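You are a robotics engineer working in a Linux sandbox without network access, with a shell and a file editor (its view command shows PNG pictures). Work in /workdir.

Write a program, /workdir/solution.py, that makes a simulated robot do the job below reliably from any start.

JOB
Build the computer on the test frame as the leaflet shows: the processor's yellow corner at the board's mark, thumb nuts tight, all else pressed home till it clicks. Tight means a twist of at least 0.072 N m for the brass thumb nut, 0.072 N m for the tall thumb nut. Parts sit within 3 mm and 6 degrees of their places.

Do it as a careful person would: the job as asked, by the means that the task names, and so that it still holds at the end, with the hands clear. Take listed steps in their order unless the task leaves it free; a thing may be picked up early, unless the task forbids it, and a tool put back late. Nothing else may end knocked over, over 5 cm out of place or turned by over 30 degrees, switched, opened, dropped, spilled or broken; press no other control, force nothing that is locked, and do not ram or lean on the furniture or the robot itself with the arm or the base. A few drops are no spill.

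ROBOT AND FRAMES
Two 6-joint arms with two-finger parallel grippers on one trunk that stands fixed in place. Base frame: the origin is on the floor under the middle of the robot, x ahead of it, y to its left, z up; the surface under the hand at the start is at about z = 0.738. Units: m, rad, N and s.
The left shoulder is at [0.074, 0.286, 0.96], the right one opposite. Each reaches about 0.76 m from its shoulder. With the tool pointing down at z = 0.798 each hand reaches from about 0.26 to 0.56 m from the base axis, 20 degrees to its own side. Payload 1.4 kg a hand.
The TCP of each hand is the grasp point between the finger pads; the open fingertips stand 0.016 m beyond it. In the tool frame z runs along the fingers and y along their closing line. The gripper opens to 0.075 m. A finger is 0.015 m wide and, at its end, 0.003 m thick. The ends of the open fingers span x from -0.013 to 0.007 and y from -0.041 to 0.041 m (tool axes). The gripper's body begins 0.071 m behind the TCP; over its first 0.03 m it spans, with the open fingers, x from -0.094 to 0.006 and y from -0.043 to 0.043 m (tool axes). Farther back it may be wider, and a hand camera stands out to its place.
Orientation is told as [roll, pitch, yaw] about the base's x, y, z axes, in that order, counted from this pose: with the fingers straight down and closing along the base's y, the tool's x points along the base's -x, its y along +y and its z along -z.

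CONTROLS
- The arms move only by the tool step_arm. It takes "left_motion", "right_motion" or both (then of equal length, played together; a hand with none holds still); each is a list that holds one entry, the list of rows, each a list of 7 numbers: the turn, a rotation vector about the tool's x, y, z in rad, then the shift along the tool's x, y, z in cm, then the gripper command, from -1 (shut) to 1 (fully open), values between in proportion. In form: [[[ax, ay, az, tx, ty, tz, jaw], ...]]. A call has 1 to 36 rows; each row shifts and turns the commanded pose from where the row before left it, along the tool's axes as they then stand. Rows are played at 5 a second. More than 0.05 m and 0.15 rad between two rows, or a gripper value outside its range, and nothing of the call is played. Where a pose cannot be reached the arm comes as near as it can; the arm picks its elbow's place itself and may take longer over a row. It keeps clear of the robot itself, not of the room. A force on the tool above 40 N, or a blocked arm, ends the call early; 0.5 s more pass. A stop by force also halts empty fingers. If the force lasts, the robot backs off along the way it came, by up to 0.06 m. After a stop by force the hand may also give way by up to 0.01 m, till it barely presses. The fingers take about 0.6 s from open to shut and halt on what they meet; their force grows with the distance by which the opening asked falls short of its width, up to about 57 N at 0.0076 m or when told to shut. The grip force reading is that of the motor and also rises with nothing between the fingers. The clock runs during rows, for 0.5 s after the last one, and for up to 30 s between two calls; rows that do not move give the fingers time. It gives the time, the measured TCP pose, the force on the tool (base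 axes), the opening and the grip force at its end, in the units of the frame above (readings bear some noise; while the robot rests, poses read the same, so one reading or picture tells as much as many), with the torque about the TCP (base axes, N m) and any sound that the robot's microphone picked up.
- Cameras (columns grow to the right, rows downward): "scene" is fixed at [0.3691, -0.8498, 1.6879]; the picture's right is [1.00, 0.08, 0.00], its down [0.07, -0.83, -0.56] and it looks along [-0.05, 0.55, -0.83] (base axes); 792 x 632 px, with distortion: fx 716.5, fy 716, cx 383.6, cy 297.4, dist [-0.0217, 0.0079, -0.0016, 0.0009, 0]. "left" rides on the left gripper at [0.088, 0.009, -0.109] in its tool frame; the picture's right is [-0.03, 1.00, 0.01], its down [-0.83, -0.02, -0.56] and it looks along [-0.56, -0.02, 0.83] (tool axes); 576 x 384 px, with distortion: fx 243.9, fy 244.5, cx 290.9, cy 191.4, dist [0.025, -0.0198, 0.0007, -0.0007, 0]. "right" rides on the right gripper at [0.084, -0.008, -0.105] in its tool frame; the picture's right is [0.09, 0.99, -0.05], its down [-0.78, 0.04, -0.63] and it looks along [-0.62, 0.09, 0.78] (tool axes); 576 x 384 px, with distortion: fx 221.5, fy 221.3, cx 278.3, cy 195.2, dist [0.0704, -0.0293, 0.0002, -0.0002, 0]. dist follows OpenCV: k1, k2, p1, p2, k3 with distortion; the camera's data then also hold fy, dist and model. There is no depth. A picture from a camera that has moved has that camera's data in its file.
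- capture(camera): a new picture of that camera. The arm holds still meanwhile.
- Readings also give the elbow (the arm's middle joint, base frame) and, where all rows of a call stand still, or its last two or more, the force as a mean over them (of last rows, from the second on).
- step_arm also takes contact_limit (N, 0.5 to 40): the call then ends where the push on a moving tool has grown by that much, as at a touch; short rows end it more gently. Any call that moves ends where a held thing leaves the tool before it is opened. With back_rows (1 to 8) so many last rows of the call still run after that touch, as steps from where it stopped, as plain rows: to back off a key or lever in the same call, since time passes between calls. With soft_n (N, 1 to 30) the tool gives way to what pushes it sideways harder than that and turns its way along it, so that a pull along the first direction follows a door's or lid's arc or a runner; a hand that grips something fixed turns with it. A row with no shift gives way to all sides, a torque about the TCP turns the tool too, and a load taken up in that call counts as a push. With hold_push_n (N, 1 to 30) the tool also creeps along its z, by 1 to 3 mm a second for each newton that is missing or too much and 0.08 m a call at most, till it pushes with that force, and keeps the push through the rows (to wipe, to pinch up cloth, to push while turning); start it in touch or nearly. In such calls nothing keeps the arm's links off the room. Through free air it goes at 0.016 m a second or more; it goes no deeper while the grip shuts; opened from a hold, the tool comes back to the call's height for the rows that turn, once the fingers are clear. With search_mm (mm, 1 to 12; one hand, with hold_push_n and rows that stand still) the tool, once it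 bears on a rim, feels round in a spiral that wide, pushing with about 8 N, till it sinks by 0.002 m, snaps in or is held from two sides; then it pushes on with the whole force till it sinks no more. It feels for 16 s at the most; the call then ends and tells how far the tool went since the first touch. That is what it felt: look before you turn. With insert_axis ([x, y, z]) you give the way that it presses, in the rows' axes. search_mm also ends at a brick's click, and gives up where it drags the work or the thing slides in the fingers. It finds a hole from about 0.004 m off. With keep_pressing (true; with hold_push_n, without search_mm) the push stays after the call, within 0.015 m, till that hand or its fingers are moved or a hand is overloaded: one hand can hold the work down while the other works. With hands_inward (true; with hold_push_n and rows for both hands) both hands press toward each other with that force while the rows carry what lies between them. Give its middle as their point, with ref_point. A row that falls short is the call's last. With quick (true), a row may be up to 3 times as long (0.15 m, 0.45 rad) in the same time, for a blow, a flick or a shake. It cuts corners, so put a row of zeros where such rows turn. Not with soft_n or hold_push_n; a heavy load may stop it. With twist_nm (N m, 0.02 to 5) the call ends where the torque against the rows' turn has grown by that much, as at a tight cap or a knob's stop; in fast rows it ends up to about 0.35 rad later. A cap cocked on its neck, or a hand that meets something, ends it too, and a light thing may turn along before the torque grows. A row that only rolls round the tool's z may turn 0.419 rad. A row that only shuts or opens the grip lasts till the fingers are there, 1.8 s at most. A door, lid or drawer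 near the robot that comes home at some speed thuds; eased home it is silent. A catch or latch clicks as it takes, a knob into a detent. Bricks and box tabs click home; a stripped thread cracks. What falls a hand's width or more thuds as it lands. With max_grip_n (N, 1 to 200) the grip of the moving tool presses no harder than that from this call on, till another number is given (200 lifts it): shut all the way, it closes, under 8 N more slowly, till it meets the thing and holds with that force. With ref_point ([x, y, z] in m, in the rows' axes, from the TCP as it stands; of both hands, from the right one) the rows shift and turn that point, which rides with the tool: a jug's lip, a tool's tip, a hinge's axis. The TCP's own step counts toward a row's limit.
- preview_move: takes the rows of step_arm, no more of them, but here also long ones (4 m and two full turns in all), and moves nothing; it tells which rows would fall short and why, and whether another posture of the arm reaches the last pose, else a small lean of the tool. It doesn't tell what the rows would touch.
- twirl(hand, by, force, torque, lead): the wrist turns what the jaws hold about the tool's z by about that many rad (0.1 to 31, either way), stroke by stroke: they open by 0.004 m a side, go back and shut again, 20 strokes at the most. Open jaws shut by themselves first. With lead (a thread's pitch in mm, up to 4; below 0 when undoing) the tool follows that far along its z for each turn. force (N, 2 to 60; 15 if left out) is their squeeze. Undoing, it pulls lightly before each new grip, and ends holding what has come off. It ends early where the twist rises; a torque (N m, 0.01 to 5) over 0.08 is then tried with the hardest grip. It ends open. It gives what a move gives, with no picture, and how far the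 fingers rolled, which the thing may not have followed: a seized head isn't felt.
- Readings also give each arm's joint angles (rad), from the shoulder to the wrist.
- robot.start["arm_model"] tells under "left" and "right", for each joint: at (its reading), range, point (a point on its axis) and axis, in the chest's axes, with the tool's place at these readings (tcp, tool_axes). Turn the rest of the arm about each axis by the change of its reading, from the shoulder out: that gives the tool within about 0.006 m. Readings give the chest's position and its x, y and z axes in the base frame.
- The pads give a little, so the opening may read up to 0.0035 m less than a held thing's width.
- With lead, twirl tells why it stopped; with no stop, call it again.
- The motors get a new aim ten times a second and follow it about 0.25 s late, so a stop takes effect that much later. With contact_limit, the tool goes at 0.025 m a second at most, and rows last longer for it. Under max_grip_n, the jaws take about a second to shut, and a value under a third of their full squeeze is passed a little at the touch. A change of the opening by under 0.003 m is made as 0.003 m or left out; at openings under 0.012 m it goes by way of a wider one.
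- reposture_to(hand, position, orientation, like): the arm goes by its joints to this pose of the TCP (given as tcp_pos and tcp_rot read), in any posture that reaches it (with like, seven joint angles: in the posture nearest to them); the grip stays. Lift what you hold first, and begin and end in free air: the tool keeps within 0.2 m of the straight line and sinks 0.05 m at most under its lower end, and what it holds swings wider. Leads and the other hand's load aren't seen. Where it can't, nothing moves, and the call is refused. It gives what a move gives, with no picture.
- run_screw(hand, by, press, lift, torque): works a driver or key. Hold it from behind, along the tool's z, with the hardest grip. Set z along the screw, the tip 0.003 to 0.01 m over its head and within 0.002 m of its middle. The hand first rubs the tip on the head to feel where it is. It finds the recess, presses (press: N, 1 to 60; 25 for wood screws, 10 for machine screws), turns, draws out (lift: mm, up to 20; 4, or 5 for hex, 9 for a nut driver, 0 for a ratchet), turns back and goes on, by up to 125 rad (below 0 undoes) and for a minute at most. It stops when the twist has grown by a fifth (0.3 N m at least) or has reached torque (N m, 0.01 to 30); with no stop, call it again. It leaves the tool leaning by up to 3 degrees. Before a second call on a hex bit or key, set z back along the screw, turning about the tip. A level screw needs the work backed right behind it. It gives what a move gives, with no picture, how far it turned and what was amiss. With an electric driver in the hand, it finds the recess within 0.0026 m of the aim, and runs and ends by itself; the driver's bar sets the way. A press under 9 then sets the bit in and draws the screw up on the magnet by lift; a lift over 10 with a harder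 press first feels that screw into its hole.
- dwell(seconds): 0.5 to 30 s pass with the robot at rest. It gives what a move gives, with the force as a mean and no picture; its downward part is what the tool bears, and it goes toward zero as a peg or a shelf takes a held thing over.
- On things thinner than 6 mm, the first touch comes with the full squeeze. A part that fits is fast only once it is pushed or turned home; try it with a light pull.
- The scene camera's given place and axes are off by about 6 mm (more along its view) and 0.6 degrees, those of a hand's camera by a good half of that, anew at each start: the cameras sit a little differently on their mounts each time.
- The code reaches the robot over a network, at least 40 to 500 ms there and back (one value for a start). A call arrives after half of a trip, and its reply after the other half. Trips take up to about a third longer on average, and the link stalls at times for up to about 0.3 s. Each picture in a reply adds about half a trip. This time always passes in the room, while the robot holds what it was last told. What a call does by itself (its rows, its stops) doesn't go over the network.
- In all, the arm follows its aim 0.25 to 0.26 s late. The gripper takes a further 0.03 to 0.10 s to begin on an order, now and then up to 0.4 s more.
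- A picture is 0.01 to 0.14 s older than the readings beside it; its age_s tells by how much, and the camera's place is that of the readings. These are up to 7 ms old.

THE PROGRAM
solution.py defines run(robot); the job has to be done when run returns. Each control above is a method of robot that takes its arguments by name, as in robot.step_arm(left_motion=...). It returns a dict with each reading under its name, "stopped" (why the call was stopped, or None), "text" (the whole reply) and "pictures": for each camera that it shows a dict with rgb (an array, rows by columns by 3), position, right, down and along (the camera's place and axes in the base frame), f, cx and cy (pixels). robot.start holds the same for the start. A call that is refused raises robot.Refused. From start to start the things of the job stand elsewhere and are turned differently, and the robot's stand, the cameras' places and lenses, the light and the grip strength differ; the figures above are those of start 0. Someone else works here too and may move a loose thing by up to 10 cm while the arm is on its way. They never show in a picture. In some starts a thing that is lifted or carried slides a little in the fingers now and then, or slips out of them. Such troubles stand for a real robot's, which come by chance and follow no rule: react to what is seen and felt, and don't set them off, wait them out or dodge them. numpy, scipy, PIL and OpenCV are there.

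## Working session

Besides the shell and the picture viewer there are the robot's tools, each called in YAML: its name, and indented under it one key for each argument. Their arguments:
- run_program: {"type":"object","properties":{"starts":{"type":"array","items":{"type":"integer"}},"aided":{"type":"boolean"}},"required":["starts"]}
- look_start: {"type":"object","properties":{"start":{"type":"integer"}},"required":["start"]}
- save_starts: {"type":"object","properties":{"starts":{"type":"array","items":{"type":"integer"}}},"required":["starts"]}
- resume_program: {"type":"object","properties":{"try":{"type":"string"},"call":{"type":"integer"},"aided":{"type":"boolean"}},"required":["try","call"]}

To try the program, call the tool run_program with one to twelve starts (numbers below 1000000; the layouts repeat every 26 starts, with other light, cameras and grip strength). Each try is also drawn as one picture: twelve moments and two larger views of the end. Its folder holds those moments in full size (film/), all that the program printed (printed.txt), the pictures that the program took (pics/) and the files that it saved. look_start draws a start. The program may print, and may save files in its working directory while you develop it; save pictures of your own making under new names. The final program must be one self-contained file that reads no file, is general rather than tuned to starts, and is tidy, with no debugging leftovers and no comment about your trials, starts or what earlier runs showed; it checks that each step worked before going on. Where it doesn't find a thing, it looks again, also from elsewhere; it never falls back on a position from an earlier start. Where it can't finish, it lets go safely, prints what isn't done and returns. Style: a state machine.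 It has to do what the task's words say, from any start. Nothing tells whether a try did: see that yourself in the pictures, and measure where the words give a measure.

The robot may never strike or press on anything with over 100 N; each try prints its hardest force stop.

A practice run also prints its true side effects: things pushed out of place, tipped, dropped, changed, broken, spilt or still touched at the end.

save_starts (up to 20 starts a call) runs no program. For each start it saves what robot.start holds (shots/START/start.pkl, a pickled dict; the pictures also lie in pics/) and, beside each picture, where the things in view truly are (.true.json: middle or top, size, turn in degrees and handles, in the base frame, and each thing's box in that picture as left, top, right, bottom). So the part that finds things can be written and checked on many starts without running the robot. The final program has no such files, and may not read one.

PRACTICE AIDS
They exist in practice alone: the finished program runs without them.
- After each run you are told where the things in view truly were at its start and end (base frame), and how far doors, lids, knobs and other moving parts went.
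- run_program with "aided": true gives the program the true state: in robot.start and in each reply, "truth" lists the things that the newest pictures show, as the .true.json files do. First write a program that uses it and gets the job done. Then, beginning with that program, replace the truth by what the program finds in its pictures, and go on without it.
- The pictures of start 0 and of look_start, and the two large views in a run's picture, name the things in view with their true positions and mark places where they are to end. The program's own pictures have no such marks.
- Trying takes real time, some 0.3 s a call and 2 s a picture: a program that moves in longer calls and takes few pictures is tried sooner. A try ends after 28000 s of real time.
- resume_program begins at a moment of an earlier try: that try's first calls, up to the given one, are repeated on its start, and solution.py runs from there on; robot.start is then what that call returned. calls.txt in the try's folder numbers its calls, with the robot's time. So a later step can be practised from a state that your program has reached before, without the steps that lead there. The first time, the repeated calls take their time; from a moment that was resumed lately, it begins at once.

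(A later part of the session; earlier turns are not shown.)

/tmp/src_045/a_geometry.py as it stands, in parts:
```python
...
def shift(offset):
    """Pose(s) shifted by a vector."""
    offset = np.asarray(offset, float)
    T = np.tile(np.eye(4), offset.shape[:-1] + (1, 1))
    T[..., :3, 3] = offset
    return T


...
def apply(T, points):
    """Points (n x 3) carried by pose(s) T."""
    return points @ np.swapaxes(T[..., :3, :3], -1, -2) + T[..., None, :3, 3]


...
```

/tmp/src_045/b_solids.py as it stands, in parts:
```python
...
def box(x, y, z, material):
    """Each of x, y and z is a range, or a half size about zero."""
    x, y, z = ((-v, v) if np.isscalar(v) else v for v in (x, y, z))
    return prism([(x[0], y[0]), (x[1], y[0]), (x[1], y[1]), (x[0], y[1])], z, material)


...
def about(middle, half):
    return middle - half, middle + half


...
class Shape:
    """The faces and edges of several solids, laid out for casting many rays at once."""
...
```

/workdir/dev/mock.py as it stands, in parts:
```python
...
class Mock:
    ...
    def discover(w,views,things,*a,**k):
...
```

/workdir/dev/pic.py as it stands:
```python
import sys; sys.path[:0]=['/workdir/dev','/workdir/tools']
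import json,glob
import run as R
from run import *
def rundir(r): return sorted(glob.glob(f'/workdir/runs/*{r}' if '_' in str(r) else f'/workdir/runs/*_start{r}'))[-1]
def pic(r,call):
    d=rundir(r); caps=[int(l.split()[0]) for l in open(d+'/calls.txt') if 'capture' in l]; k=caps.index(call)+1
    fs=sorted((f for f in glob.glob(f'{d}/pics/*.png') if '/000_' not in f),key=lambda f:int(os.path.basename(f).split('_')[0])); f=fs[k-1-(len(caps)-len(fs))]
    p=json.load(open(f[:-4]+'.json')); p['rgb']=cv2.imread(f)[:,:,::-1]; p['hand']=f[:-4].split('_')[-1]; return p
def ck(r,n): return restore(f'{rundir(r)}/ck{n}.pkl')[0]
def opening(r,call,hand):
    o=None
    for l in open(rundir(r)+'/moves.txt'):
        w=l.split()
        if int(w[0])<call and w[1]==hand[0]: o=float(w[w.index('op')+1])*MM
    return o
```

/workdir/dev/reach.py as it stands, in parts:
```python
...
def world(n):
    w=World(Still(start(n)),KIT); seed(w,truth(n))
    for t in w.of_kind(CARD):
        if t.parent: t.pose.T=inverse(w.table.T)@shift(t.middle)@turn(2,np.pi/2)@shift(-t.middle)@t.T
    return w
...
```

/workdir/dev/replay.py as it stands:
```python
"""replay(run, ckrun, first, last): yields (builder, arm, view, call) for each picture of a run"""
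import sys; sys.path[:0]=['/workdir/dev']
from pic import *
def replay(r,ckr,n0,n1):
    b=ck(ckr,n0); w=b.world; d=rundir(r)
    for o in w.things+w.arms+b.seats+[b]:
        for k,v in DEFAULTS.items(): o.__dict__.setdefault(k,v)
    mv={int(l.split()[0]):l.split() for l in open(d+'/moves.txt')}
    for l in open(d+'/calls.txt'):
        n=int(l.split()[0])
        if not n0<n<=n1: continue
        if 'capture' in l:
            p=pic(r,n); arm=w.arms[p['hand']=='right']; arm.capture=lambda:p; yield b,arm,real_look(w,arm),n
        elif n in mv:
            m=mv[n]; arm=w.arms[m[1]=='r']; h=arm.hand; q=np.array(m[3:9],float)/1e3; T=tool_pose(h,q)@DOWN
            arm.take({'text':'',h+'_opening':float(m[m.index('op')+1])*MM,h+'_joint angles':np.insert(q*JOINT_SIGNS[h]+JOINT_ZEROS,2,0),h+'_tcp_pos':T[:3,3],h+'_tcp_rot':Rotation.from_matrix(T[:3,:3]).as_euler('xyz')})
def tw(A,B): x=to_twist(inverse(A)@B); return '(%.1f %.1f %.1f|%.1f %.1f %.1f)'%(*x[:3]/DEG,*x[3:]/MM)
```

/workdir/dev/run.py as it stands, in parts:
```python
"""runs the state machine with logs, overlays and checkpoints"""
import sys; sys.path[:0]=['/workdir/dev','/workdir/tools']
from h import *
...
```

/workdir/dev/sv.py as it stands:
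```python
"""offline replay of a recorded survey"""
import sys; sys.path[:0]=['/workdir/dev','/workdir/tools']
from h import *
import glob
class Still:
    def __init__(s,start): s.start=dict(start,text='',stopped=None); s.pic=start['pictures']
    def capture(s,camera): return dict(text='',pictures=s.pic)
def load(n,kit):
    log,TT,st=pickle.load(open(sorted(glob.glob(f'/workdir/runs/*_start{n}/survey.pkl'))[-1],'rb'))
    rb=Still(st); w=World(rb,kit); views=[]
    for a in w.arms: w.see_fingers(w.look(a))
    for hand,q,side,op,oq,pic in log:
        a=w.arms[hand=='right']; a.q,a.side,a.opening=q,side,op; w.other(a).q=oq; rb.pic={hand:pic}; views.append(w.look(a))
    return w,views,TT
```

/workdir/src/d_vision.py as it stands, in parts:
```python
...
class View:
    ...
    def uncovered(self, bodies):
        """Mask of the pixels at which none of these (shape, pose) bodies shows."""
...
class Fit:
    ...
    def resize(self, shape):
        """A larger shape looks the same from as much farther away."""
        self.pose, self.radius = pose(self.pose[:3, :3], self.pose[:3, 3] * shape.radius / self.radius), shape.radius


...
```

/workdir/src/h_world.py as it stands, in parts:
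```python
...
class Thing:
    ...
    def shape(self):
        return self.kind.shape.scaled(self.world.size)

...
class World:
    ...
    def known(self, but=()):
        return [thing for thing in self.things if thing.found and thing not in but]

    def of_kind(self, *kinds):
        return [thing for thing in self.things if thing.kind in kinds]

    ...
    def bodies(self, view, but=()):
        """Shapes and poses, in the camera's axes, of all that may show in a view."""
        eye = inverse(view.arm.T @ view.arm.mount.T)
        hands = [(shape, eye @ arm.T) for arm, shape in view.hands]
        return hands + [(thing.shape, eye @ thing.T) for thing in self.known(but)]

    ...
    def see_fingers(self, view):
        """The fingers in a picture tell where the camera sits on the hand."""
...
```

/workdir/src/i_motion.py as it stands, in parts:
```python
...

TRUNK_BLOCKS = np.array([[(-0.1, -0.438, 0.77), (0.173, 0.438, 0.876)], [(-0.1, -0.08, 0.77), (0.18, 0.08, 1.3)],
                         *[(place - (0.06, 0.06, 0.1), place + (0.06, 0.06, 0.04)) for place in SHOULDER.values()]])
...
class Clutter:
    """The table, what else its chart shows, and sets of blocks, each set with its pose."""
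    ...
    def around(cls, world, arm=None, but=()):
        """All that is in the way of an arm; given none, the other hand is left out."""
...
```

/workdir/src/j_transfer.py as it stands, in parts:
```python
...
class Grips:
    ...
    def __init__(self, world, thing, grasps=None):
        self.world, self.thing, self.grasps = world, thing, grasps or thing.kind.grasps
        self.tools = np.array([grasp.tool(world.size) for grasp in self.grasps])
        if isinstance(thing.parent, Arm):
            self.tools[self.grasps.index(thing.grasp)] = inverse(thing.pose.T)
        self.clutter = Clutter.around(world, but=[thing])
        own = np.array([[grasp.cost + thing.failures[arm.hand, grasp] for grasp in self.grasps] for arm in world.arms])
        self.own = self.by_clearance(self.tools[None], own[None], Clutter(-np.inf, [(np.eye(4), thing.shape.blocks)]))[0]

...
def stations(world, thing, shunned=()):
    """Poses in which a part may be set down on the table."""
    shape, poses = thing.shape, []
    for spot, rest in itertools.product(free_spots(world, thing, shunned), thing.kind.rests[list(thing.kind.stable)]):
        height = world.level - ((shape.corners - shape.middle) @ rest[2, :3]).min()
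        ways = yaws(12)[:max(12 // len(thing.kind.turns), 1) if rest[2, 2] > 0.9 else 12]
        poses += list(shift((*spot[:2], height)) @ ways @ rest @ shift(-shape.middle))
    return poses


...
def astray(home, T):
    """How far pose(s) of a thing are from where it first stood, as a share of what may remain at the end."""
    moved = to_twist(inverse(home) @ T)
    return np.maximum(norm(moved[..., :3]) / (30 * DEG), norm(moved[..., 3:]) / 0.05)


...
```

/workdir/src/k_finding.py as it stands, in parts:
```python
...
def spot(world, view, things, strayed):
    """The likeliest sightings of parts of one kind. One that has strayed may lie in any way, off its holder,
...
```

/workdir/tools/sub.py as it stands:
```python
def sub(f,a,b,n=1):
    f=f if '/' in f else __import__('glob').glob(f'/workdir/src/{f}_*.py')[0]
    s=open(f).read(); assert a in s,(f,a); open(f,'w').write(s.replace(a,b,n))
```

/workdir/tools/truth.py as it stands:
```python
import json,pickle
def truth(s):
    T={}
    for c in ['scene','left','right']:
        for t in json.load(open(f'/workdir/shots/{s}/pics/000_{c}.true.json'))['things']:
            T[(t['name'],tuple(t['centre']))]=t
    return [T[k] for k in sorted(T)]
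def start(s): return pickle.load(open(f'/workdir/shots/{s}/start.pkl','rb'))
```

```bash
cd /workdir && cat dev/reach.py; cat dev/plan.py; sed -n 1,100p src/c_parts.py
```

```text
import sys; sys.path[:0]=['/workdir/dev']
from sv import *
from truth import truth,start
def world(n):
    w=World(Still(start(n)),KIT); seed(w,truth(n))
    for t in w.of_kind(CARD):
        if t.parent: t.pose.T=inverse(w.table.T)@shift(t.middle)@turn(2,np.pi/2)@shift(-t.middle)@t.T
    return w
if __name__=='__main__':
  for n in range(26):
    w=world(n); o=[]
    for t in w.known():
        if not t.kind.grasps: continue
        G=Grips(w,t,t.kind.grasps); H=(t.T@t.kind.turns[::6 if len(t.kind.turns)>4 else 1])[:,None]@G.tools; best=None
        tab=Clutter(w.level,[])
        def ok(H,slant=.02):
            for k,a in enumerate(w.arms):
                m=(a.room(H)>.02)&np.isfinite(G.own[k])&(abs(H[...,2,1])<slant)
                if m.any() and (tab.gap(H[m],hand_balls(a,.02)[20:])>.002).any(): return True
        if ok(H): continue
        c=shift(t.middle); r=min(norm(t.middle[:2]-SHOULDER[h][:2]) for h in SHOULDER)
        tw=next((d for d in range(5,91,5) if any(ok(c@turn(2,s*d*DEG)@inverse(c)@H) for s in(1,-1))),None)
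        sl=next((d for d in range(5,61,5) if any(ok(H@turn(0,s*d*DEG),1) for s in(1,-1))),None)
        h=min(SHOULDER,key=lambda h:norm(t.middle-SHOULDER[h])); u=unit((SHOULDER[h]-t.middle)*[1,1,0])
        dr=next((d for d in range(10,200,10) if ok(shift(u*d*MM)@H)),None)
        o.append(f'{t.kind.name[:5]} r{r:.2f} tw{tw} sl{sl} d{dr}')
    if o: print(n,'; '.join(o))
import sys; sys.path[:0]=['/workdir/dev']
from reach import *
SEATS=[(BOARD,(0,0,0))]+[(BRASS_NUT,(*s,1.6)) for s in STUDS]+[(PROCESSOR,(-5,12,4.5)),(STORAGE,(68.5,16,2)),(SINK,(-5,12,8.9))]+[(TALL_NUT,(*s,15.4)) for s in POSTS]+[(FAN,(-5,12,39.2)),(GUARD,(-5,12,48.2)),(MEMORY,(0,-36,2)),(MEMORY,(0,-60,2)),(STICK,(0,-78,2)),(CARD,(-73,2,2))]
def fake_chart(w):
    c=Chart.__new__(Chart); P=np.vstack([apply(t.T,t.shape.corners) for t in w.known()]); top=cv2.fillConvexPoly(np.zeros(c.SHAPE,np.uint8),cv2.convexHull(np.int32(np.transpose(c.cells(P))[:,::-1])),1)
    c.to_edge=(cv2.distanceTransform(cv2.dilate(top,np.ones((7,7))),cv2.DIST_L2,5)-.5)*.01; c.to_strange=np.ones(c.SHAPE); w.chart=c
if __name__=='__main__':
  for n in map(int,sys.argv[1:]):
    w=world(n); fake_chart(w); F=w.of_kind(FRAME)[0]; done=[]; o=[]; t0=time.time()
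    for kind,p in SEATS:
        goal=F.T@w.sized(np.add(p,(0,0,25.2))).T; c=[t for t in w.of_kind(kind) if t.parent and t not in done]
        if not c or kind is MEMORY: continue
        t=min(c,key=lambda t:norm(t.middle-(goal[:3,3] if kind is not MEMORY else 0))); leg=Route(w,t,goal).first_leg(); o.append(kind.name[:3]+' '+(t.note if leg else 'NONE' +('(take)' if not np.isfinite(Grips(w,t).taking()[0].min()) else '')))
        if leg and float(t.note.split()[0])<5: o.pop()
        t.attach(w.table,w.belief.certain(goal)); done.append(t)
    print(n,'%.0fs'%(time.time()-t0),'studs',[int(100*min(norm((F.T@w.sized((*s,0)).T)[:2,3]-SHOULDER[h][:2]) for h in SHOULDER)) for s in STUDS],'; '.join(o),flush=True)


# ---------------------------------------------------------------------------------------------
# The kit: how each part looks (mm at full size, standing as it is built in) and how it is held
# ---------------------------------------------------------------------------------------------

CORNERS = [(-1, -1), (1, -1), (1, 1), (-1, 1)]
STUDS = [(-78, -78), (78, -78), (78, 78), (-78, 56)]
POSTS = [(-50, 12), (40, 12)]


def frame_solids():
    solids = [box(105, 99.5, (8.1, 13.2), "slate"), box(45, (89.2, 97.3), film(13.2), "yellow")]
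    for (x, y), (a, b) in zip(STUDS, CORNERS):
        solids += [rod(x, y, 3.6, (13.2, 25.2), "brass"), rod(x, y, (1.5, 1.1), (25.2, 35.5), "steel", 6),
                   rod(90 * a, 85 * b, 9, (0, 8.1), "black", 8)]
    return solids


def board_solids():
    solids = [box(85, 85, (0, 1.6), "green"),
              box(44.8, (63.5, 85), (1.6, 31.2), "mirror"), box(44.8, (63.5, 85), film(31.2), "steel"),
              box(about(-5, 23.4), about(12, 23.4), (1.6, 4.5), "white"),
              box(about(-5, 17), about(12, 17), film(4.5), "gold"),
              prism([(-37, -20), (-28, -20), (-37, -11)], film(1.6), "yellow"),
              box(about(68.5, 2.8), about(16, 15), (1.6, 6.3), "white"),
              box(about(-73, 3.7), about(2, 23.2), (1.6, 8.4), "white"),
              box(about(-73, 1), about(2, 20.5), film(8.4), "black"),
              box(7.8, about(-78, 4), (1.6, 13.3), "mirror"), box(7.8, about(-78, 4), film(13.3), "steel"),
              box(6.3, about(-78, 2.5), film(13.3, 2), "mirror")]
    solids += [box(68.3, about(y, 3.8), (1.6, 8.3), "black") for y in (-36, -60)]
    solids += [rod(-4.3 + 10.55 * k, 52.1, 2.6, (1.6, 7.5), "steel", 8) for k in range(-3, 4)]
    for x, y in POSTS:
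        solids += [rod(x, y, 4, (1.6, 12.5), "black"), rod(x, y, 1.5, (12.5, 24.5), "steel", 6)]
    for a, b in CORNERS:
        solids += [box((-5 + a * 13.1, -5 + a * 23.4), (12 + b * 20.6, 12 + b * 23.4), (4.5, 7.1), "white"),
                   box((-5 + a * 20.6, -5 + a * 23.4), (12 + b * 13.1, 12 + b * 20.6), (4.5, 7.1), "white")]
    return solids


def nut_solids(length, material):
    return [rod(0, 0, 5.8, (0, 1.7), material), rod(0, 0, 4.15, (1.7, length - 11), material),
            rod(0, 0, 6.5, (length - 11, length), material), rod(0, 0, 1.7, (-0.02, length + 0.02), "shade", 8)]


def processor_solids():
    return [box(20, 20, (0, 1.6), "green"), box(16.85, 16.85, (1.6, 4.3), "mirror"),
            box(16.85, 16.85, film(4.3), "steel"),
            prism([(-15.8, -15.8), (-7, -15.8), (-15.8, -7)], film(4.3, 2), "yellow")]


def storage_solids():
    solids = [box(6.35, 16.6, (0, 4.8), "black"), box(11, 30, (4.8, 6.5), "green"), box(11, 28, (6.5, 8.3), "copper")]
    return solids + [box(about(5 * k, 1), 28, (8.3, 14.5), "copper") for k in range(-2, 3)]


def sink_solids():
    solids = [box(19, 19, (0, 7), "steel"), box(30.3, 30, (7, 30.3), "mirror"), box(30.3, 30, film(30.3), "fins")]
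    solids += [rod(25 * a, 25 * b, (1.6, 1), (30.3, 36), "steel", 6) for a, b in CORNERS]
    for a in (-1, 1):
        solids += [box((19 * a, 53 * a), 7.8, (4.8, 6.4), "steel"), rod(45 * a, 0, 2.1, film(6.4), "shade", 8)]
    return solids


def fan_solids():
    return [box(30, 30, (0, 14), "black"), rod(0, 0, 27, film(14), "blades", 16), rod(0, 0, 11, film(14, 2), "orange")]


def guard_solids():
    solids = [box(30, 30, (5.4, 10), "white"), box(26.5, 26.5, film(10), "shade"),
              box(1, 26.5, film(10, 10), "white"), box(26.5, 1, film(10, 10), "white")]
    for k, radius in enumerate((26, 20, 13.5, 7)):
        solids += [rod(0, 0, radius + 1, film(10, 2 * k + 2), "white", 20),
                   rod(0, 0, radius - 1, film(10, 2 * k + 3), "shade", 20)]
    for a, b in CORNERS:
        solids += [box((20.5 * a, 26.5 * a), (20.5 * b, 26.5 * b), film(10, 10), "white"),
                   rod(25 * a, 25 * b, (0.9, 1.5), (0, 5.4), "white", 6)]
    return solids


def memory_solids():
    return [box(66.7, 0.6, (0, 29.6), "green"), box(64, 3.45, (7, 31.5), "red"),
            box((-65, 7), 0.62, (0.3, 3.5), "gold"), box((10, 65), 0.62, (0.3, 3.5), "gold"),
            box((-58, -19.5), (-3.47, -3.45), (10, 26.5), "white")]


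def card_solids():
    solids = [box(0.7, 34, (7.1, 46.2), "blue"), box(3.85, (-16, 6.4), (20.2, 42), "black"),
              box(5.9, (17.3, 34.9), (14.2, 30.1), "steel")]
    for start, end in ((-20, -10.2), (-7.8, 20)):
        solids += [box(0.7, (start, end), (0, 7.1), "blue"), box(0.72, (start + 1, end - 1), (0.6, 4.1), "gold")]
    return solids


def stick_solids():
    return [box(6, 2.25, (0, 11), "steel"), box(8.05, 3.85, (11, 43), "yellow")]


def tray_solids():
    return [box(78, 48.2, (0, 3.5), "grey"), box(68.6, about(39, 4.5), (3.5, 9.7), "grey"),
```

```bash
cd /workdir && sed -n 100,225p src/c_parts.py
```

```text
    return [box(78, 48.2, (0, 3.5), "grey"), box(68.6, about(39, 4.5), (3.5, 9.7), "grey"),
            box(68.6, about(6, 4.5), (3.5, 9.7), "grey"),
            box(about(-33.2, 25), about(-31.3, 4.7), (3.5, 9.7), "grey"), box(about(-33.2, 21), about(-31.3, 0.9), film(9.7), "black"),
            box(about(47.5, 10), about(-31.3, 6), (3.5, 12.3), "grey"), box(about(47.5, 6.3), about(-31.3, 2.5), film(12.3), "black")]


def carrier_solids():
    return [rod(0, 0, 28, (0, 2.6), "black"), rod(0, 0, 16, (2.6, 11.1), "black")]


def finger_solids(opening):
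    rings = [(14, -4.4, 6.6, 0, 2.5), (0, -16, 7.3, -0.1, 4.6), (-14, -28, 7.3, 0.6, 7.2), (-43, -70, 6.6, 4, 20)]
    solids = []
    for side in (-1, 1):
        corners = [[(x, side * (opening / MM / 2 + y), z) for x, y in ((x0, y0), (x1, y0), (x1, y1), (x0, y1))]
                   for z, x0, x1, y0, y1 in rings]
        solids += [Solid(a, b, "finger") for a, b in zip(corners, corners[1:])]
    return solids


def palm_solids(opening):
    """Roughly, what else of a hand may hide things."""
    half = opening / MM / 2
    roots = [box((-90, 8), (side * (half - 1), side * (half + 28)), (-75, -39), "finger") for side in (-1, 1)]
    return roots + [box((-98, 8), 46, (-210, -58), "finger")]


class Grasp:
    """The jaws close on a point of the part. bite is where that point lies in the tool's axes: toward the corner
    of the fingertips that is lowest as the part is taken, standing or lying."""

    def __init__(self, point, closing, width, depth, lean, cost, lying):
        self.point, self.width, self.lean, self.cost = np.array(point) * MM, width * MM, lean, cost
        tipping = lean - lying * np.copysign(np.pi / 2, lean)
        self.bite = np.array([np.clip(2.7 * tipping, -1, 1) * (depth - 3) / 2 * (depth >= TIP) - 0.5, 0, depth]) * MM
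        self.hand = closing @ turn(1, np.pi - lean) @ shift(-self.bite)

    def tool(self, scale):
        return shift(self.point * scale) @ self.hand


def pinch(points, closings, width, depth, leans=range(-60, 61, 10), cost=0.0, lying=False):
    """Grasps from either side. A lean above zero lowers the camera; the first point is the best."""
    return [Grasp(point, closing @ side, width, depth, lean * DEG, cost + norm(np.subtract(point, points[0])) / 25, lying)
            for point in points for closing in closings for side in yaws(2) for lean in leans]


UPRIGHT, OVERTURNED = np.eye(4), turn(0, np.pi)
ON_X_FACES = [turn(1, -np.pi / 2), turn(1, np.pi / 2)]
ON_Y_FACES = [turn(0, -np.pi / 2), turn(0, np.pi / 2)]
ALONG_X, ALONG_Y, ALONG_Z = [turn(2, np.pi / 2)], [np.eye(4)], [turn(0, np.pi / 2)]
ACROSS_Z = [turn(2, np.pi / 2) @ turn(0, np.pi / 2)]
DEEP, MIDWAY, TIP, VERY_TIP, END = 4, 10, 12, 14, 16
ALL_ROUND, FINE = range(-140, 141, 10), range(-55, 56, 5)


class Kind:
    """A sort of part.

    turns: in how many ways round it fits its seat. lookalikes: turns about its middle that hardly change its
    outline. rests: how it is laid out; tumbles: how else it may lie after a fall; stable: the numbers of those
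    of both in which it may be set down. perch: how high its holder keeps it (mm); wobble: how far it may tilt
    as it lies (degrees). squeeze: grip force (N). mouth: how far above its seat it meets its guides (mm).
    handed: whether it is thin and may pass from hand to hand. weight: in N, where it makes an arm sag.
    deck: the height of a broad face on which a fallen part may come to lie (mm).
    """

    def __init__(self, name, solids, grasps=(), turns=1, lookalikes=(), rests=(UPRIGHT,), tumbles=(), stable=(0,),
                 perch=0.0, wobble=0.5, squeeze=30, mouth=0.0, clicks=True, handed=False, weight=0.0, deck=0.0):
        self.name, self.shape, self.grasps, self.stable = name, Shape(solids), list(grasps), stable
        self.turns, self.rests, self.usual_rests = yaws(turns), np.array([*rests, *tumbles]), len(rests)
        self.lookalikes = shift(self.shape.middle) @ np.array([UPRIGHT, *lookalikes]) @ shift(-self.shape.middle)
        self.perch, self.wobble, self.squeeze, self.mouth = perch * MM, wobble, squeeze, mouth * MM
        self.clicks, self.handed, self.weight, self.deck = clicks, handed, weight, deck * MM
        self.presses = pinch([(0, 0, self.shape.high[2] / MM)], yaws(24)[:12], 0, END, range(-30, 61, 10), 3 * handed)
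        self.presses += [grasp for grasp in self.grasps if handed and norm(grasp.point[:2]) < 0.01]


def nut_kind(name, length, material):
    head = [(0, 0, length - 5.5)]
    grasps = (pinch(head, ALONG_Y, 12.8, MIDWAY, range(-30, 31, 10)) + pinch(head, ALONG_Y, 12.8, TIP, range(-135, 136, 5), 0.2, True)
              + pinch([(0, 0, length / 2)], ALONG_Z, length, TIP, [0], 0.6))
    return Kind(name, nut_solids(length, material), grasps, turns=24, lookalikes=[OVERTURNED],
                rests=[ON_X_FACES[0], UPRIGHT], tumbles=[OVERTURNED], stable=(0, 1), wobble=1.5, squeeze=20, mouth=9,
                clicks=False)


FRAME = Kind("test frame", frame_solids(), [grasp for x, y in STUDS for grasp in pinch([(x, y, 20)], yaws(16)[:8], 7.2, MIDWAY)],
             lookalikes=yaws(4)[1:], wobble=0.05, squeeze=57, weight=2.6, deck=13.2)
BOARD = Kind("mainboard", board_solids(),
             pinch([(x, 74.2, 21) for x in (0, -30, 30)], ALONG_Y, 21.5, DEEP)
             + pinch([(x, -36, 6) for x in (0, -30, 30, -55, 55)], ALONG_Y, 7.6, TIP, cost=1.5)
             + [grasp for x, y in POSTS for grasp in pinch([(x, y, 8.5)], yaws(16)[:8], 8, MIDWAY, cost=2)],
             wobble=0.05, squeeze=57, mouth=10.3, clicks=False, weight=2.6, deck=3)
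BRASS_NUT = nut_kind("brass thumb nut", 20, "brass")
TALL_NUT = nut_kind("tall thumb nut", 36, "black")
PROCESSOR = Kind("processor", processor_solids(), pinch([(x, 0, 1.4) for x in (0, -8, 8)], ALONG_Y, 40, VERY_TIP)
                 + pinch([(0, y, 1.4) for y in (0, -8, 8)], ALONG_X, 40, VERY_TIP),
                 lookalikes=yaws(4)[1:], perch=11.2, squeeze=15, mouth=2.6, clicks=False)
STORAGE = Kind("storage module", storage_solids(), pinch([(0, y, 10.5) for y in (0, -20, 20)], ALONG_X, 22, MIDWAY)
               + pinch([(0, 0, 10)], ALONG_Y, 60, MIDWAY, cost=0.5), turns=2, mouth=4.5)
SINK = Kind("heat sink", sink_solids(), pinch([(0, 0, 22)], ALONG_X + ALONG_Y, 60.4, DEEP)
            + [grasp for way in yaws(4)[:2] for x in (-22, 22)
               for grasp in pinch(apply(way, [(x, 0, 23)]), [way], 60.4, MIDWAY, FINE, 1)],
            turns=2, squeeze=40, mouth=10.8, clicks=False, weight=1.0)
FAN = Kind("cooling fan", fan_solids(), pinch([(x, 0, 8.5) for x in (0, -12, 12, -24, 24)], ALONG_Y, 60, MIDWAY, FINE),
           turns=4, mouth=5.7)
GUARD = Kind("fan guard", guard_solids(), pinch([(x, 0, 8) for x in (0, -12, 12, -24, 24)], ALONG_Y, 60, VERY_TIP, FINE),
             turns=4, squeeze=20, mouth=5.4)
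MEMORY = Kind("memory module", memory_solids(), pinch([(x, 0, 23) for x in (0, -25, 25)], ALONG_Y, 6.9, DEEP)
              + pinch([(x, 0, 25) for x in (0, -45, 45, -58, 58)], ALONG_Y, 6.9, MIDWAY, range(-65, 66, 10), 0.2)
              + [grasp for x in (-48, 48) for grasp in pinch([(x, 0, 15.7)], ACROSS_Z, 31.5, VERY_TIP, ALL_ROUND, 3, True)],
              lookalikes=yaws(2)[1:], tumbles=ON_Y_FACES, stable=(), perch=3.5, squeeze=40, mouth=6, handed=True)
STICK = Kind("boot stick", stick_solids(), pinch([(0, 0, 33)], ALONG_Y, 7.7, DEEP) + pinch([(0, 0, 33)], ALONG_X, 16.1, DEEP)
             + pinch([(0, 0, z) for z in (37, 14)], ALONG_X, 16.1, VERY_TIP, ALL_ROUND, 0.5, True),
             turns=2, tumbles=ON_Y_FACES[:1], stable=(0, 1), perch=3.5, mouth=10, handed=True)
CARD = Kind("network card", card_solids(), pinch([(0, -4, 34)], ALONG_X, 7.7, DEEP) + pinch([(0, -5, 36)], ALONG_X, 7.7, MIDWAY, cost=0.2)
            + [grasp for x in (-4, 4) for grasp in pinch([(x, 26.1, 22.1)], ALONG_Y + ALONG_Z, 16.8, VERY_TIP, ALL_ROUND, 1, True)],
            lookalikes=[turn(1, np.pi)], rests=ON_X_FACES, stable=(0, 1), wobble=5, mouth=6.5, handed=True)
TRAY = Kind("slotted stand", tray_solids(), pinch([(-33.2, -31.3, 7)], ALONG_X, 50, VERY_TIP, FINE)
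            + pinch([(-33.2, -31.3, 7)], ALONG_Y, 9.4, VERY_TIP, cost=0.5) + pinch([(47.5, -31.3, 8)], ALONG_X, 20, VERY_TIP, FINE, 1),
            lookalikes=yaws(2)[1:], wobble=0.05, squeeze=40, deck=5)
CARRIER = Kind("chip carrier", carrier_solids())
NUTS = (BRASS_NUT, TALL_NUT)
KIT = [FRAME, BOARD, GUARD, CARD, FAN, STORAGE, SINK, TRAY, MEMORY, MEMORY, STICK, PROCESSOR, CARRIER,
       *[BRASS_NUT] * 4, *[TALL_NUT] * 2]
```

```bash
cd /workdir && grep -n "def uncovered" -A16 src/d_vision.py; python - <<'E'
import sys; sys.path[:0]=['/workdir/tools']
from sub import sub
sub('i','[(-0.1, -0.438, 0.77), (0.173, 0.438, 0.876)]','[(-0.1, -0.455, 0.795), (0.186, 0.455, 0.854)]')
sub('j','''        self.clutter = Clutter.around(world, but=[thing])
        own =''','''        self.clutter = Clutter.around(world, but=[thing])
        self.clutter.level = np.clip(apply(thing.T, thing.shape.corners)[:, 2].min(), world.level - 0.003, world.level)
        own =''')
sub('j','''        poses += list(shift((*spot[:2], height)) @ ways @ rest @ shift(-shape.middle))
    return poses
''','''        poses += list(shift((*spot[:2], height)) @ ways @ rest @ shift(-shape.middle))
    return [T for T in poses if thing.parent is not world.table or astray(thing.T, T @ thing.kind.turns).min() > 0.3]
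''')
sub('c','''def finger_solids(opening):''','''def shoulder_bar_solids():
    return [box((0, 155), 440, (790, 850), "finger")]


def finger_solids(opening):''')
sub('h','''        return hands + [(thing.shape, eye @ thing.T) for thing in self.known(but)]''','''        return [*hands, (SHOULDER_BAR, eye), *[(thing.shape, eye @ thing.T) for thing in self.known(but)]]''')
sub('c','''NUTS = (BRASS_NUT, TALL_NUT)''','''SHOULDER_BAR = Shape(shoulder_bar_solids())
NUTS = (BRASS_NUT, TALL_NUT)''')
E
grep -n "def cast" -A22 src/b_solids.py; python dev/plan.py 5 2 6 10 17
```

```text
65:    def uncovered(self, bodies):
66-        """Mask of the pixels at which none of these (shape, pose) bodies shows."""
67-        mask = np.uint8(self.valid)
68-        for shape, T in bodies:
69-            for block in shape.blocks:
70-                corners = apply(T, np.array(list(itertools.product(*block.T))))
71-                if corners[:, 2].max() > 0.01:
72-                    corners[:, 2] = np.maximum(corners[:, 2], 0.01)
73-                    cv2.fillConvexPoly(mask, cv2.convexHull(np.int32(self.project(corners).round())), 0)
74-        return mask
75-
76-    def cast(self, bodies, pixels):
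77-        """For each pixel: which of the (shape, pose) bodies shows there (-1: none), its face and material."""
78-        rays = self.rays(pixels.reshape(-1, 2))
79-        nearest, body = np.zeros(len(rays)), np.full(len(rays), -1)
80-        face, material = np.zeros(len(rays), int), np.zeros(len(rays), int)
81-        directions = unit(rays)
115:    def cast(self, eye, rays):
116-        """Nearness (1 / distance in ray lengths, 0 for a miss) and number of the face each ray meets."""
117-        room = self.offsets - self.normals @ eye
118-        front = room < 0
119-        count = self.owner[-1] + 1
120-        usable = (np.bincount(self.owner[front], minlength=count) > 0)[self.owner]
121-        scaled = (self.normals / np.where(abs(room) < 1e-9, 1e-9, room)[:, None]).astype(np.float32)
122-        rays = rays.astype(np.float32)
123-        fronts, backs = np.flatnonzero(front), np.flatnonzero(~front & usable)
124-        if not len(fronts) or not len(rays):
125-            return np.zeros(len(rays)), np.zeros(len(rays), int)
126-        groups = [np.flatnonzero(np.diff(self.owner[f], prepend=-1)) for f in (fronts, backs)]
127-        crossing = rays @ scaled[fronts].T
128-        enter = np.minimum.reduceat(crossing, groups[0], axis=1)
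129-        leave = np.maximum.reduceat(rays @ scaled[backs].T, groups[1], axis=1)
130-        enter[enter <= np.maximum(leave, 0)] = 0
131-        nearest = self.owner[fronts[groups[0]]][enter.argmax(1)]
132-        crossing[self.owner[fronts] != nearest[:, None]] = np.inf
133-        return enter.max(1), fronts[crossing.argmin(1)]
5 17s studs [42, 31, 44, 50] mai 5.4 R40[0,74,21]=~7; bra 6.8 R0[0,0,10]_R-40[0,0,14]=; bra 5.4 L-85[0,0,14]_R55[0,0,14]=; bra 8.0 L0[0,0,10]_R-40[0,0,14]=; net 7.9 R110[4,26,22]=L50[0,-5,36]=
2 16s studs [48, 45, 51, 60] mai NONE; bra 5.4 L-50[0,0,14]=; bra 7.7 R-110[0,0,14]_R55[0,0,14]=; bra 8.7 L0[0,0,10]_L55[0,0,14]=; pro 5.9 L0[0,0,1]_L30[0,0,1]=; tal 5.5 L115[0,0,30]_L55[0,0,30]=; net 5.5 R-90[4,26,22]=L30[0,-5,36]=
6 18s studs [43, 57, 45, 42] bra 6.3 R0[0,0,10]_R-45[0,0,14]=; tal 5.4 L110[0,0,30]_L-45[0,0,30]=; net 7.2 R70[4,26,22]=L-20[-4,26,22]=
10 15s studs [41, 51, 43, 32] mai 8.1 L0[40,12,8]=; bra 5.1 R95[0,0,14]_L-40[0,0,14]=; net 6.3 R120[4,26,22]=L-10[0,-4,34]=
17 17s studs [47, 60, 56, 43] bra 5.8 L-90[0,0,14]_R55[0,0,14]=; bra 6.7 L55[0,0,14]=~14; sto 6.1 R-20[0,0,10]_L40[0,0,10]=; net 7.4 L-40[4,26,22]=R30[0,-5,36]=
```

```bash
cd /workdir && python - <<'E'
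import sys; sys.path[:0]=['/workdir/tools']
from sub import sub
sub('c','return [box((0, 155), 440, (790, 850), "finger")]','return [box((0, 155), about(80 * k, 40), (790, 850), "finger") for k in range(-5, 6)]')
E
cat > /tmp/a.py <<'E'
import sys; sys.path[:0]=['/workdir/dev']
from replay import *
views=[]
for b,arm,v,n in replay('051_start265','051_start265',2,71):
    v.n=n; views.append(v)
w=b.world
for v in views[:30]: w.see_fingers(v)
t0=time.time(); discover(w, views[:30], w.of_kind(FRAME, BOARD, GUARD, CARD, FAN, STORAGE, SINK)); print(time.time()-t0)
print([(t.kind.name,(t.middle*1e3).round()) for t in w.known()])
ims=[]
for v in views:
    if v.n in (37,43,45,57,59,63):
        im=np.uint8(pic('051_start265',v.n)['rgb'][:,:,::-1]).copy(); m=v.uncovered(w.bodies(v)[2:3]); cs,_=cv2.findContours(m,cv2.RETR_LIST,cv2.CHAIN_APPROX_NONE); cv2.drawContours(im,cs,-1,(0,0,255),1); ims.append(cv2.resize(im,None,fx=.7,fy=.7,interpolation=cv2.INTER_AREA))
cv2.imwrite('v/a.png',np.vstack([np.hstack(ims[:3]),np.hstack(ims[3:])]))
E
python /tmp/a.py
```

```text
27.383169889450073
[('test frame', array([ 473., -224.,  751.])), ('mainboard', array([608.,  -7., 749.])), ('fan guard', array([ 297., -407.,  739.])), ('network card', array([ 526., -509.,  737.])), ('cooling fan', array([ 319., -151.,  740.])), ('storage module', array([ 108., -471.,  741.])), ('heat sink', array([ 338., -634.,  751.]))]
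```

View /workdir/v/a.png

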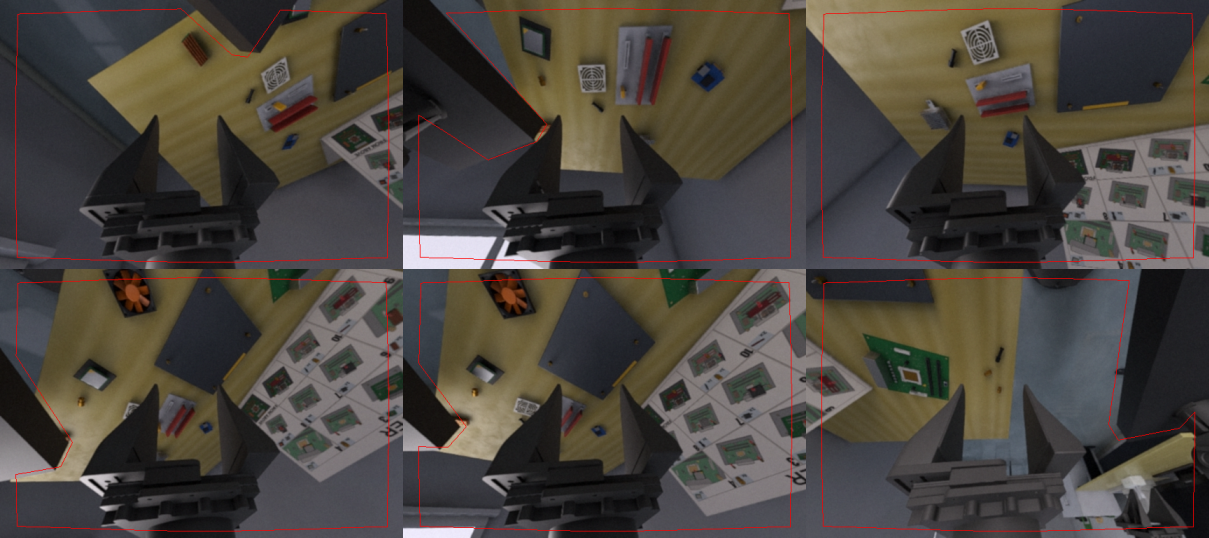

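```bash
cd /workdir && python - <<'E'
import sys; sys.path[:0]=['/workdir/tools']
from sub import sub
sub('i','''    if isinstance(thing.parent, Arm):
        bodies.append((Shape(finger''','''    bodies.append((SHOULDER_BAR, np.eye(4)))
    if isinstance(thing.parent, Arm):
        bodies.append((Shape(finger''')
sub('i','for shape, T in bodies], 0, initial=0)','for shape, T in bodies], 0)')
E
cat dev/stub_full.py; cp dev/stub_full.py solution.py; cat tools/mk.sh; timeout 500 bash tools/mk.sh 5 | tail -5 | cut -c1-600
```

```text
import sys; sys.path[:0]=['/workdir/dev']
from run import *
def hook(b,state):
    if b.seat.setbacks>=7 and state is not State.RECOVER: return State.DONE
def run(robot): drive(robot,hook)
#!/bin/bash
python /workdir/dev/mock.py $1 t 2>&1 | grep "slide \|drag \|Trace\|Error\|:\|END\|stroke . [4-9][0-9]" | cut -c1-110 | tr -s ' ' | uniq -c | tr -s ' ' | sed 's/^ 1 //' | head -14 | tr '\n' '|' | sed "s/^/$1: /"; echo; rm -rf /tmp/mock$1
5: END @1798 t3184 real46 |
```

run_program:
  starts: [265,264,280,289]
  aided: true

```text
start 265: the program ran to its end; ended at 2667 s after 1659 calls; force stops 0; side effects: none; picture: runs/053_start265/film.png
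truly, at the start (base frame, m): test frame middle [0.476, -0.232, 0.749], turned -119.0 degrees; mainboard middle [0.616, -0.018, 0.747], turned -137.0 degrees; processor middle [0.231, -0.306, 0.745], turned -134.0 degrees; heat sink middle [0.333, -0.639, 0.749], turned 153.0 degrees; brass thumb nut middle [0.19, -0.366, 0.738], turned 71.0 degrees; brass thumb nut middle [0.448, 0.066, 0.738], turned 2.0 degrees; brass thumb nut middle [0.452, 0.132, 0.738], turned -129.0 degrees; brass thumb nut middle [0.619, 0.129, 0.738], turned 99.0 degrees; storage module middle [0.106, -0.472, 0.739], turned 75.0 degrees; tall thumb nut middle [0.274, -0.477, 0.738], turned 110.0 degrees; tall thumb nut middle [0.394, 0.037, 0.738], turned -141.0 degrees; cooling fan middle [0.324, -0.155, 0.739], turned 18.0 degrees; fan guard middle [0.296, -0.411, 0.737], turned 156.0 degrees; memory module middle [0.397, -0.446, 0.751], turned 65.0 degrees; memory module middle [0.425, -0.459, 0.751], turned 65.0 degrees; network card middle [0.523, -0.517, 0.736], turned -57.0 degrees
truly, at the end (base frame, m): test frame middle [0.474, -0.231, 0.749], turned -118.0 degrees; mainboard middle [0.474, -0.231, 0.771], turned -118.0 degrees; heat sink middle [0.486, -0.233, 0.781], turned -118.0 degrees; brass thumb nut middle [0.375, -0.261, 0.767], turned 12.0 degrees; brass thumb nut middle [0.445, -0.132, 0.767], turned -115.0 degrees; brass thumb nut middle [0.504, -0.331, 0.767], turned 28.0 degrees; brass thumb nut middle [0.556, -0.192, 0.767], turned -155.0 degrees; storage module middle [0.457, -0.295, 0.765], turned -118.0 degrees; tall thumb nut middle [0.466, -0.27, 0.787], turned -107.0 degrees; tall thumb nut middle [0.506, -0.195, 0.787], turned 140.0 degrees; cooling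 fan middle [0.486, -0.233, 0.8], turned 62.0 degrees; fan guard middle [0.486, -0.233, 0.807], turned -118.0 degrees; memory module middle [0.424, -0.205, 0.774], turned -118.0 degrees; memory module middle [0.444, -0.215, 0.774], turned -118.0 degrees; network card middle [0.508, -0.172, 0.78], turned -118.0 degrees; yellow boot stick middle [0.409, -0.197, 0.781], turned -119.0 degrees

start 264: the program ran to its end; ended at 3671 s after 2348 calls; force stops 0; side effects: none; picture: runs/053_start264/film.png
truly, at the start (base frame, m): test frame middle [0.62, 0.019, 0.768], turned -28.0 degrees; mainboard middle [0.63, 0.268, 0.765], turned 14.0 degrees; processor middle [0.4, -0.057, 0.764], turned -122.0 degrees; heat sink middle [0.471, -0.167, 0.767], turned -157.0 degrees; brass thumb nut middle [0.35, -0.194, 0.756], turned 157.0 degrees; brass thumb nut middle [0.433, 0.188, 0.756], turned 75.0 degrees; brass thumb nut middle [0.473, 0.279, 0.756], turned 162.0 degrees; brass thumb nut middle [0.37, -0.128, 0.756], turned 46.0 degrees; storage module middle [0.374, -0.333, 0.757], turned 101.0 degrees; tall thumb nut middle [0.475, 0.4, 0.756], turned 83.0 degrees; tall thumb nut middle [0.473, 0.226, 0.756], turned -83.0 degrees; cooling fan middle [0.571, -0.473, 0.757], turned 16.0 degrees; fan guard middle [0.633, -0.356, 0.755], turned 81.0 degrees; memory module middle [0.601, -0.226, 0.769], turned 78.0 degrees; memory module middle [0.631, -0.232, 0.769], turned -102.0 degrees; network card middle [0.45, -0.294, 0.755], turned -55.0 degrees
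truly, at the end (base frame, m): test frame middle [0.624, 0.031, 0.768], turned -26.0 degrees; mainboard middle [0.624, 0.032, 0.79], turned -25.0 degrees; processor middle [0.625, 0.044, 0.781], turned -25.0 degrees; heat sink middle [0.624, 0.045, 0.8], turned 154.0 degrees; brass thumb nut middle [0.659, -0.068, 0.786], turned 162.0 degrees; brass thumb nut middle [0.58, 0.112, 0.786], turned 52.0 degrees; brass thumb nut middle [0.724, 0.067, 0.786], turned -5.0 degrees; brass thumb nut middle [0.524, -0.004, 0.786], turned 111.0 degrees; storage module middle [0.69, 0.018, 0.784], turned 154.0 degrees; tall thumb nut middle [0.664, 0.026, 0.807], turned 91.0 degrees; tall thumb nut middle [0.586, 0.063, 0.807], turned 27.0 degrees; cooling fan middle [0.624, 0.045, 0.819], turned -27.0 degrees; fan guard middle [0.624, 0.045, 0.826], turned 64.0 degrees; memory module middle [0.609, 0.001, 0.793], turned -25.0 degrees; memory module middle [0.599, -0.02, 0.793], turned -25.0 degrees; network card middle [0.562, 0.064, 0.799], turned -25.0 degrees

start 280: the program ran to its end; ended at 3134 s after 1965 calls; force stops 0; side effects: tc memory0 on the floor; picture: runs/053_start280/film.png
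truly, at the start (base frame, m): test frame middle [0.542, 0.063, 0.757], turned -71.0 degrees; mainboard middle [0.601, 0.475, 0.755], turned 53.0 degrees; processor middle [0.432, -0.152, 0.753], turned 75.0 degrees; heat sink middle [0.521, -0.136, 0.757], turned -81.0 degrees; brass thumb nut middle [0.586, -0.26, 0.746], turned -139.0 degrees; brass thumb nut middle [0.454, 0.283, 0.746], turned -147.0 degrees; brass thumb nut middle [0.517, 0.226, 0.746], turned 90.0 degrees; brass thumb nut middle [0.425, 0.311, 0.746], turned 20.0 degrees; storage module middle [0.468, 0.193, 0.747], turned -58.0 degrees; tall thumb nut middle [0.424, -0.051, 0.746], turned -86.0 degrees; tall thumb nut middle [0.414, -0.267, 0.746], turned -150.0 degrees; cooling fan middle [0.537, -0.331, 0.747], turned -151.0 degrees; fan guard middle [0.623, -0.36, 0.745], turned 61.0 degrees; memory module middle [0.654, -0.129, 0.759], turned 80.0 degrees; memory module middle [0.684, -0.134, 0.759], turned 80.0 degrees; network card middle [0.76, -0.178, 0.745], turned -45.0 degrees
truly, at the end (base frame, m): test frame middle [0.505, 0.054, 0.757], turned -54.0 degrees; mainboard middle [0.505, 0.054, 0.779], turned -54.0 degrees; heat sink middle [0.51, 0.064, 0.789], turned -54.0 degrees; brass thumb nut middle [0.49, -0.047, 0.775], turned 179.0 degrees; brass thumb nut middle [0.505, 0.142, 0.775], turned 49.0 degrees; brass thumb nut middle [0.405, 0.069, 0.775], turned 168.0 degrees; brass thumb nut middle [0.606, 0.038, 0.775], turned 111.0 degrees; storage module middle [0.554, 0.011, 0.773], turned -54.0 degrees; tall thumb nut middle [0.487, 0.097, 0.795], turned -18.0 degrees; tall thumb nut middle [0.536, 0.03, 0.795], turned 90.0 degrees; cooling fan middle [0.51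, 0.064, 0.807], turned -54.0 degrees; fan guard middle [0.51, 0.064, 0.814], turned 126.0 degrees; memory module middle [0.427, 0.422, 0.003], turned -18.0 degrees; memory module middle [0.643, -0.142, 0.759], turned 61.0 degrees; network card middle [0.76, -0.178, 0.745], turned -45.0 degrees; yellow boot stick middle [0.402, 0.177, 0.761], turned 117.0 degrees

start 289: the program ran to its end; ended at 1049 s after 569 calls; force stops 0; side effects: none; picture: runs/053_start289/film.png
truly, at the start (base frame, m): test frame middle [0.502, 0.043, 0.754], turned 158.0 degrees; mainboard middle [0.642, 0.385, 0.752], turned -113.0 degrees; processor middle [0.353, -0.167, 0.749], turned 110.0 degrees; heat sink middle [0.764, -0.36, 0.754], turned -78.0 degrees; brass thumb nut middle [0.358, 0.151, 0.743], turned 48.0 degrees; brass thumb nut middle [0.32, 0.167, 0.743], turned 1.0 degrees; brass thumb nut middle [0.459, 0.271, 0.743], turned 85.0 degrees; brass thumb nut middle [0.45, 0.342, 0.743], turned 13.0 degrees; storage module middle [0.435, -0.187, 0.744], turned 176.0 degrees; tall thumb nut middle [0.554, -0.312, 0.743], turned -165.0 degrees; tall thumb nut middle [0.366, -0.342, 0.743], turned 61.0 degrees; cooling fan middle [0.511, -0.391, 0.744], turned 4.0 degrees; fan guard middle [0.41, -0.462, 0.742], turned 41.0 degrees; memory module middle [0.568, -0.198, 0.756], turned 82.0 degrees; memory module middle [0.6, -0.203, 0.756], turned 82.0 degrees; network card middle [0.358, -0.259, 0.742], turned 119.0 degrees
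truly, at the end (base frame, m): test frame middle [0.501, 0.044, 0.754], turned 158.0 degrees; mainboard middle [0.501, 0.045, 0.776], turned 158.0 degrees; processor middle [0.353, -0.167, 0.749], turned 110.0 degrees; heat sink middle [0.764, -0.36, 0.754], turned -78.0 degrees; brass thumb nut middle [0.461, 0.141, 0.773], turned -41.0 degrees; brass thumb nut middle [0.405, 0.004, 0.773], turned 53.0 degrees; brass thumb nut middle [0.405, -0.08, 0.743], turned 60.0 degrees; brass thumb nut middle [0.45, 0.342, 0.743], turned 13.0 degrees; storage module middle [0.435, -0.187, 0.744], turned 176.0 degrees; tall thumb nut middle [0.554, -0.312, 0.743], turned -165.0 degrees; tall thumb nut middle [0.366, -0.342, 0.743], turned 61.0 degrees; cooling fan middle [0.511, -0.391, 0.744], turned 4.0 degrees; fan guard middle [0.41, -0.462, 0.742], turned 41.0 degrees; memory module middle [0.568, -0.198, 0.756], turned 82.0 degrees; memory module middle [0.6, -0.203, 0.756], turned 82.0 degrees; network card middle [0.358, -0.259, 0.742], turned 119.0 degrees
```

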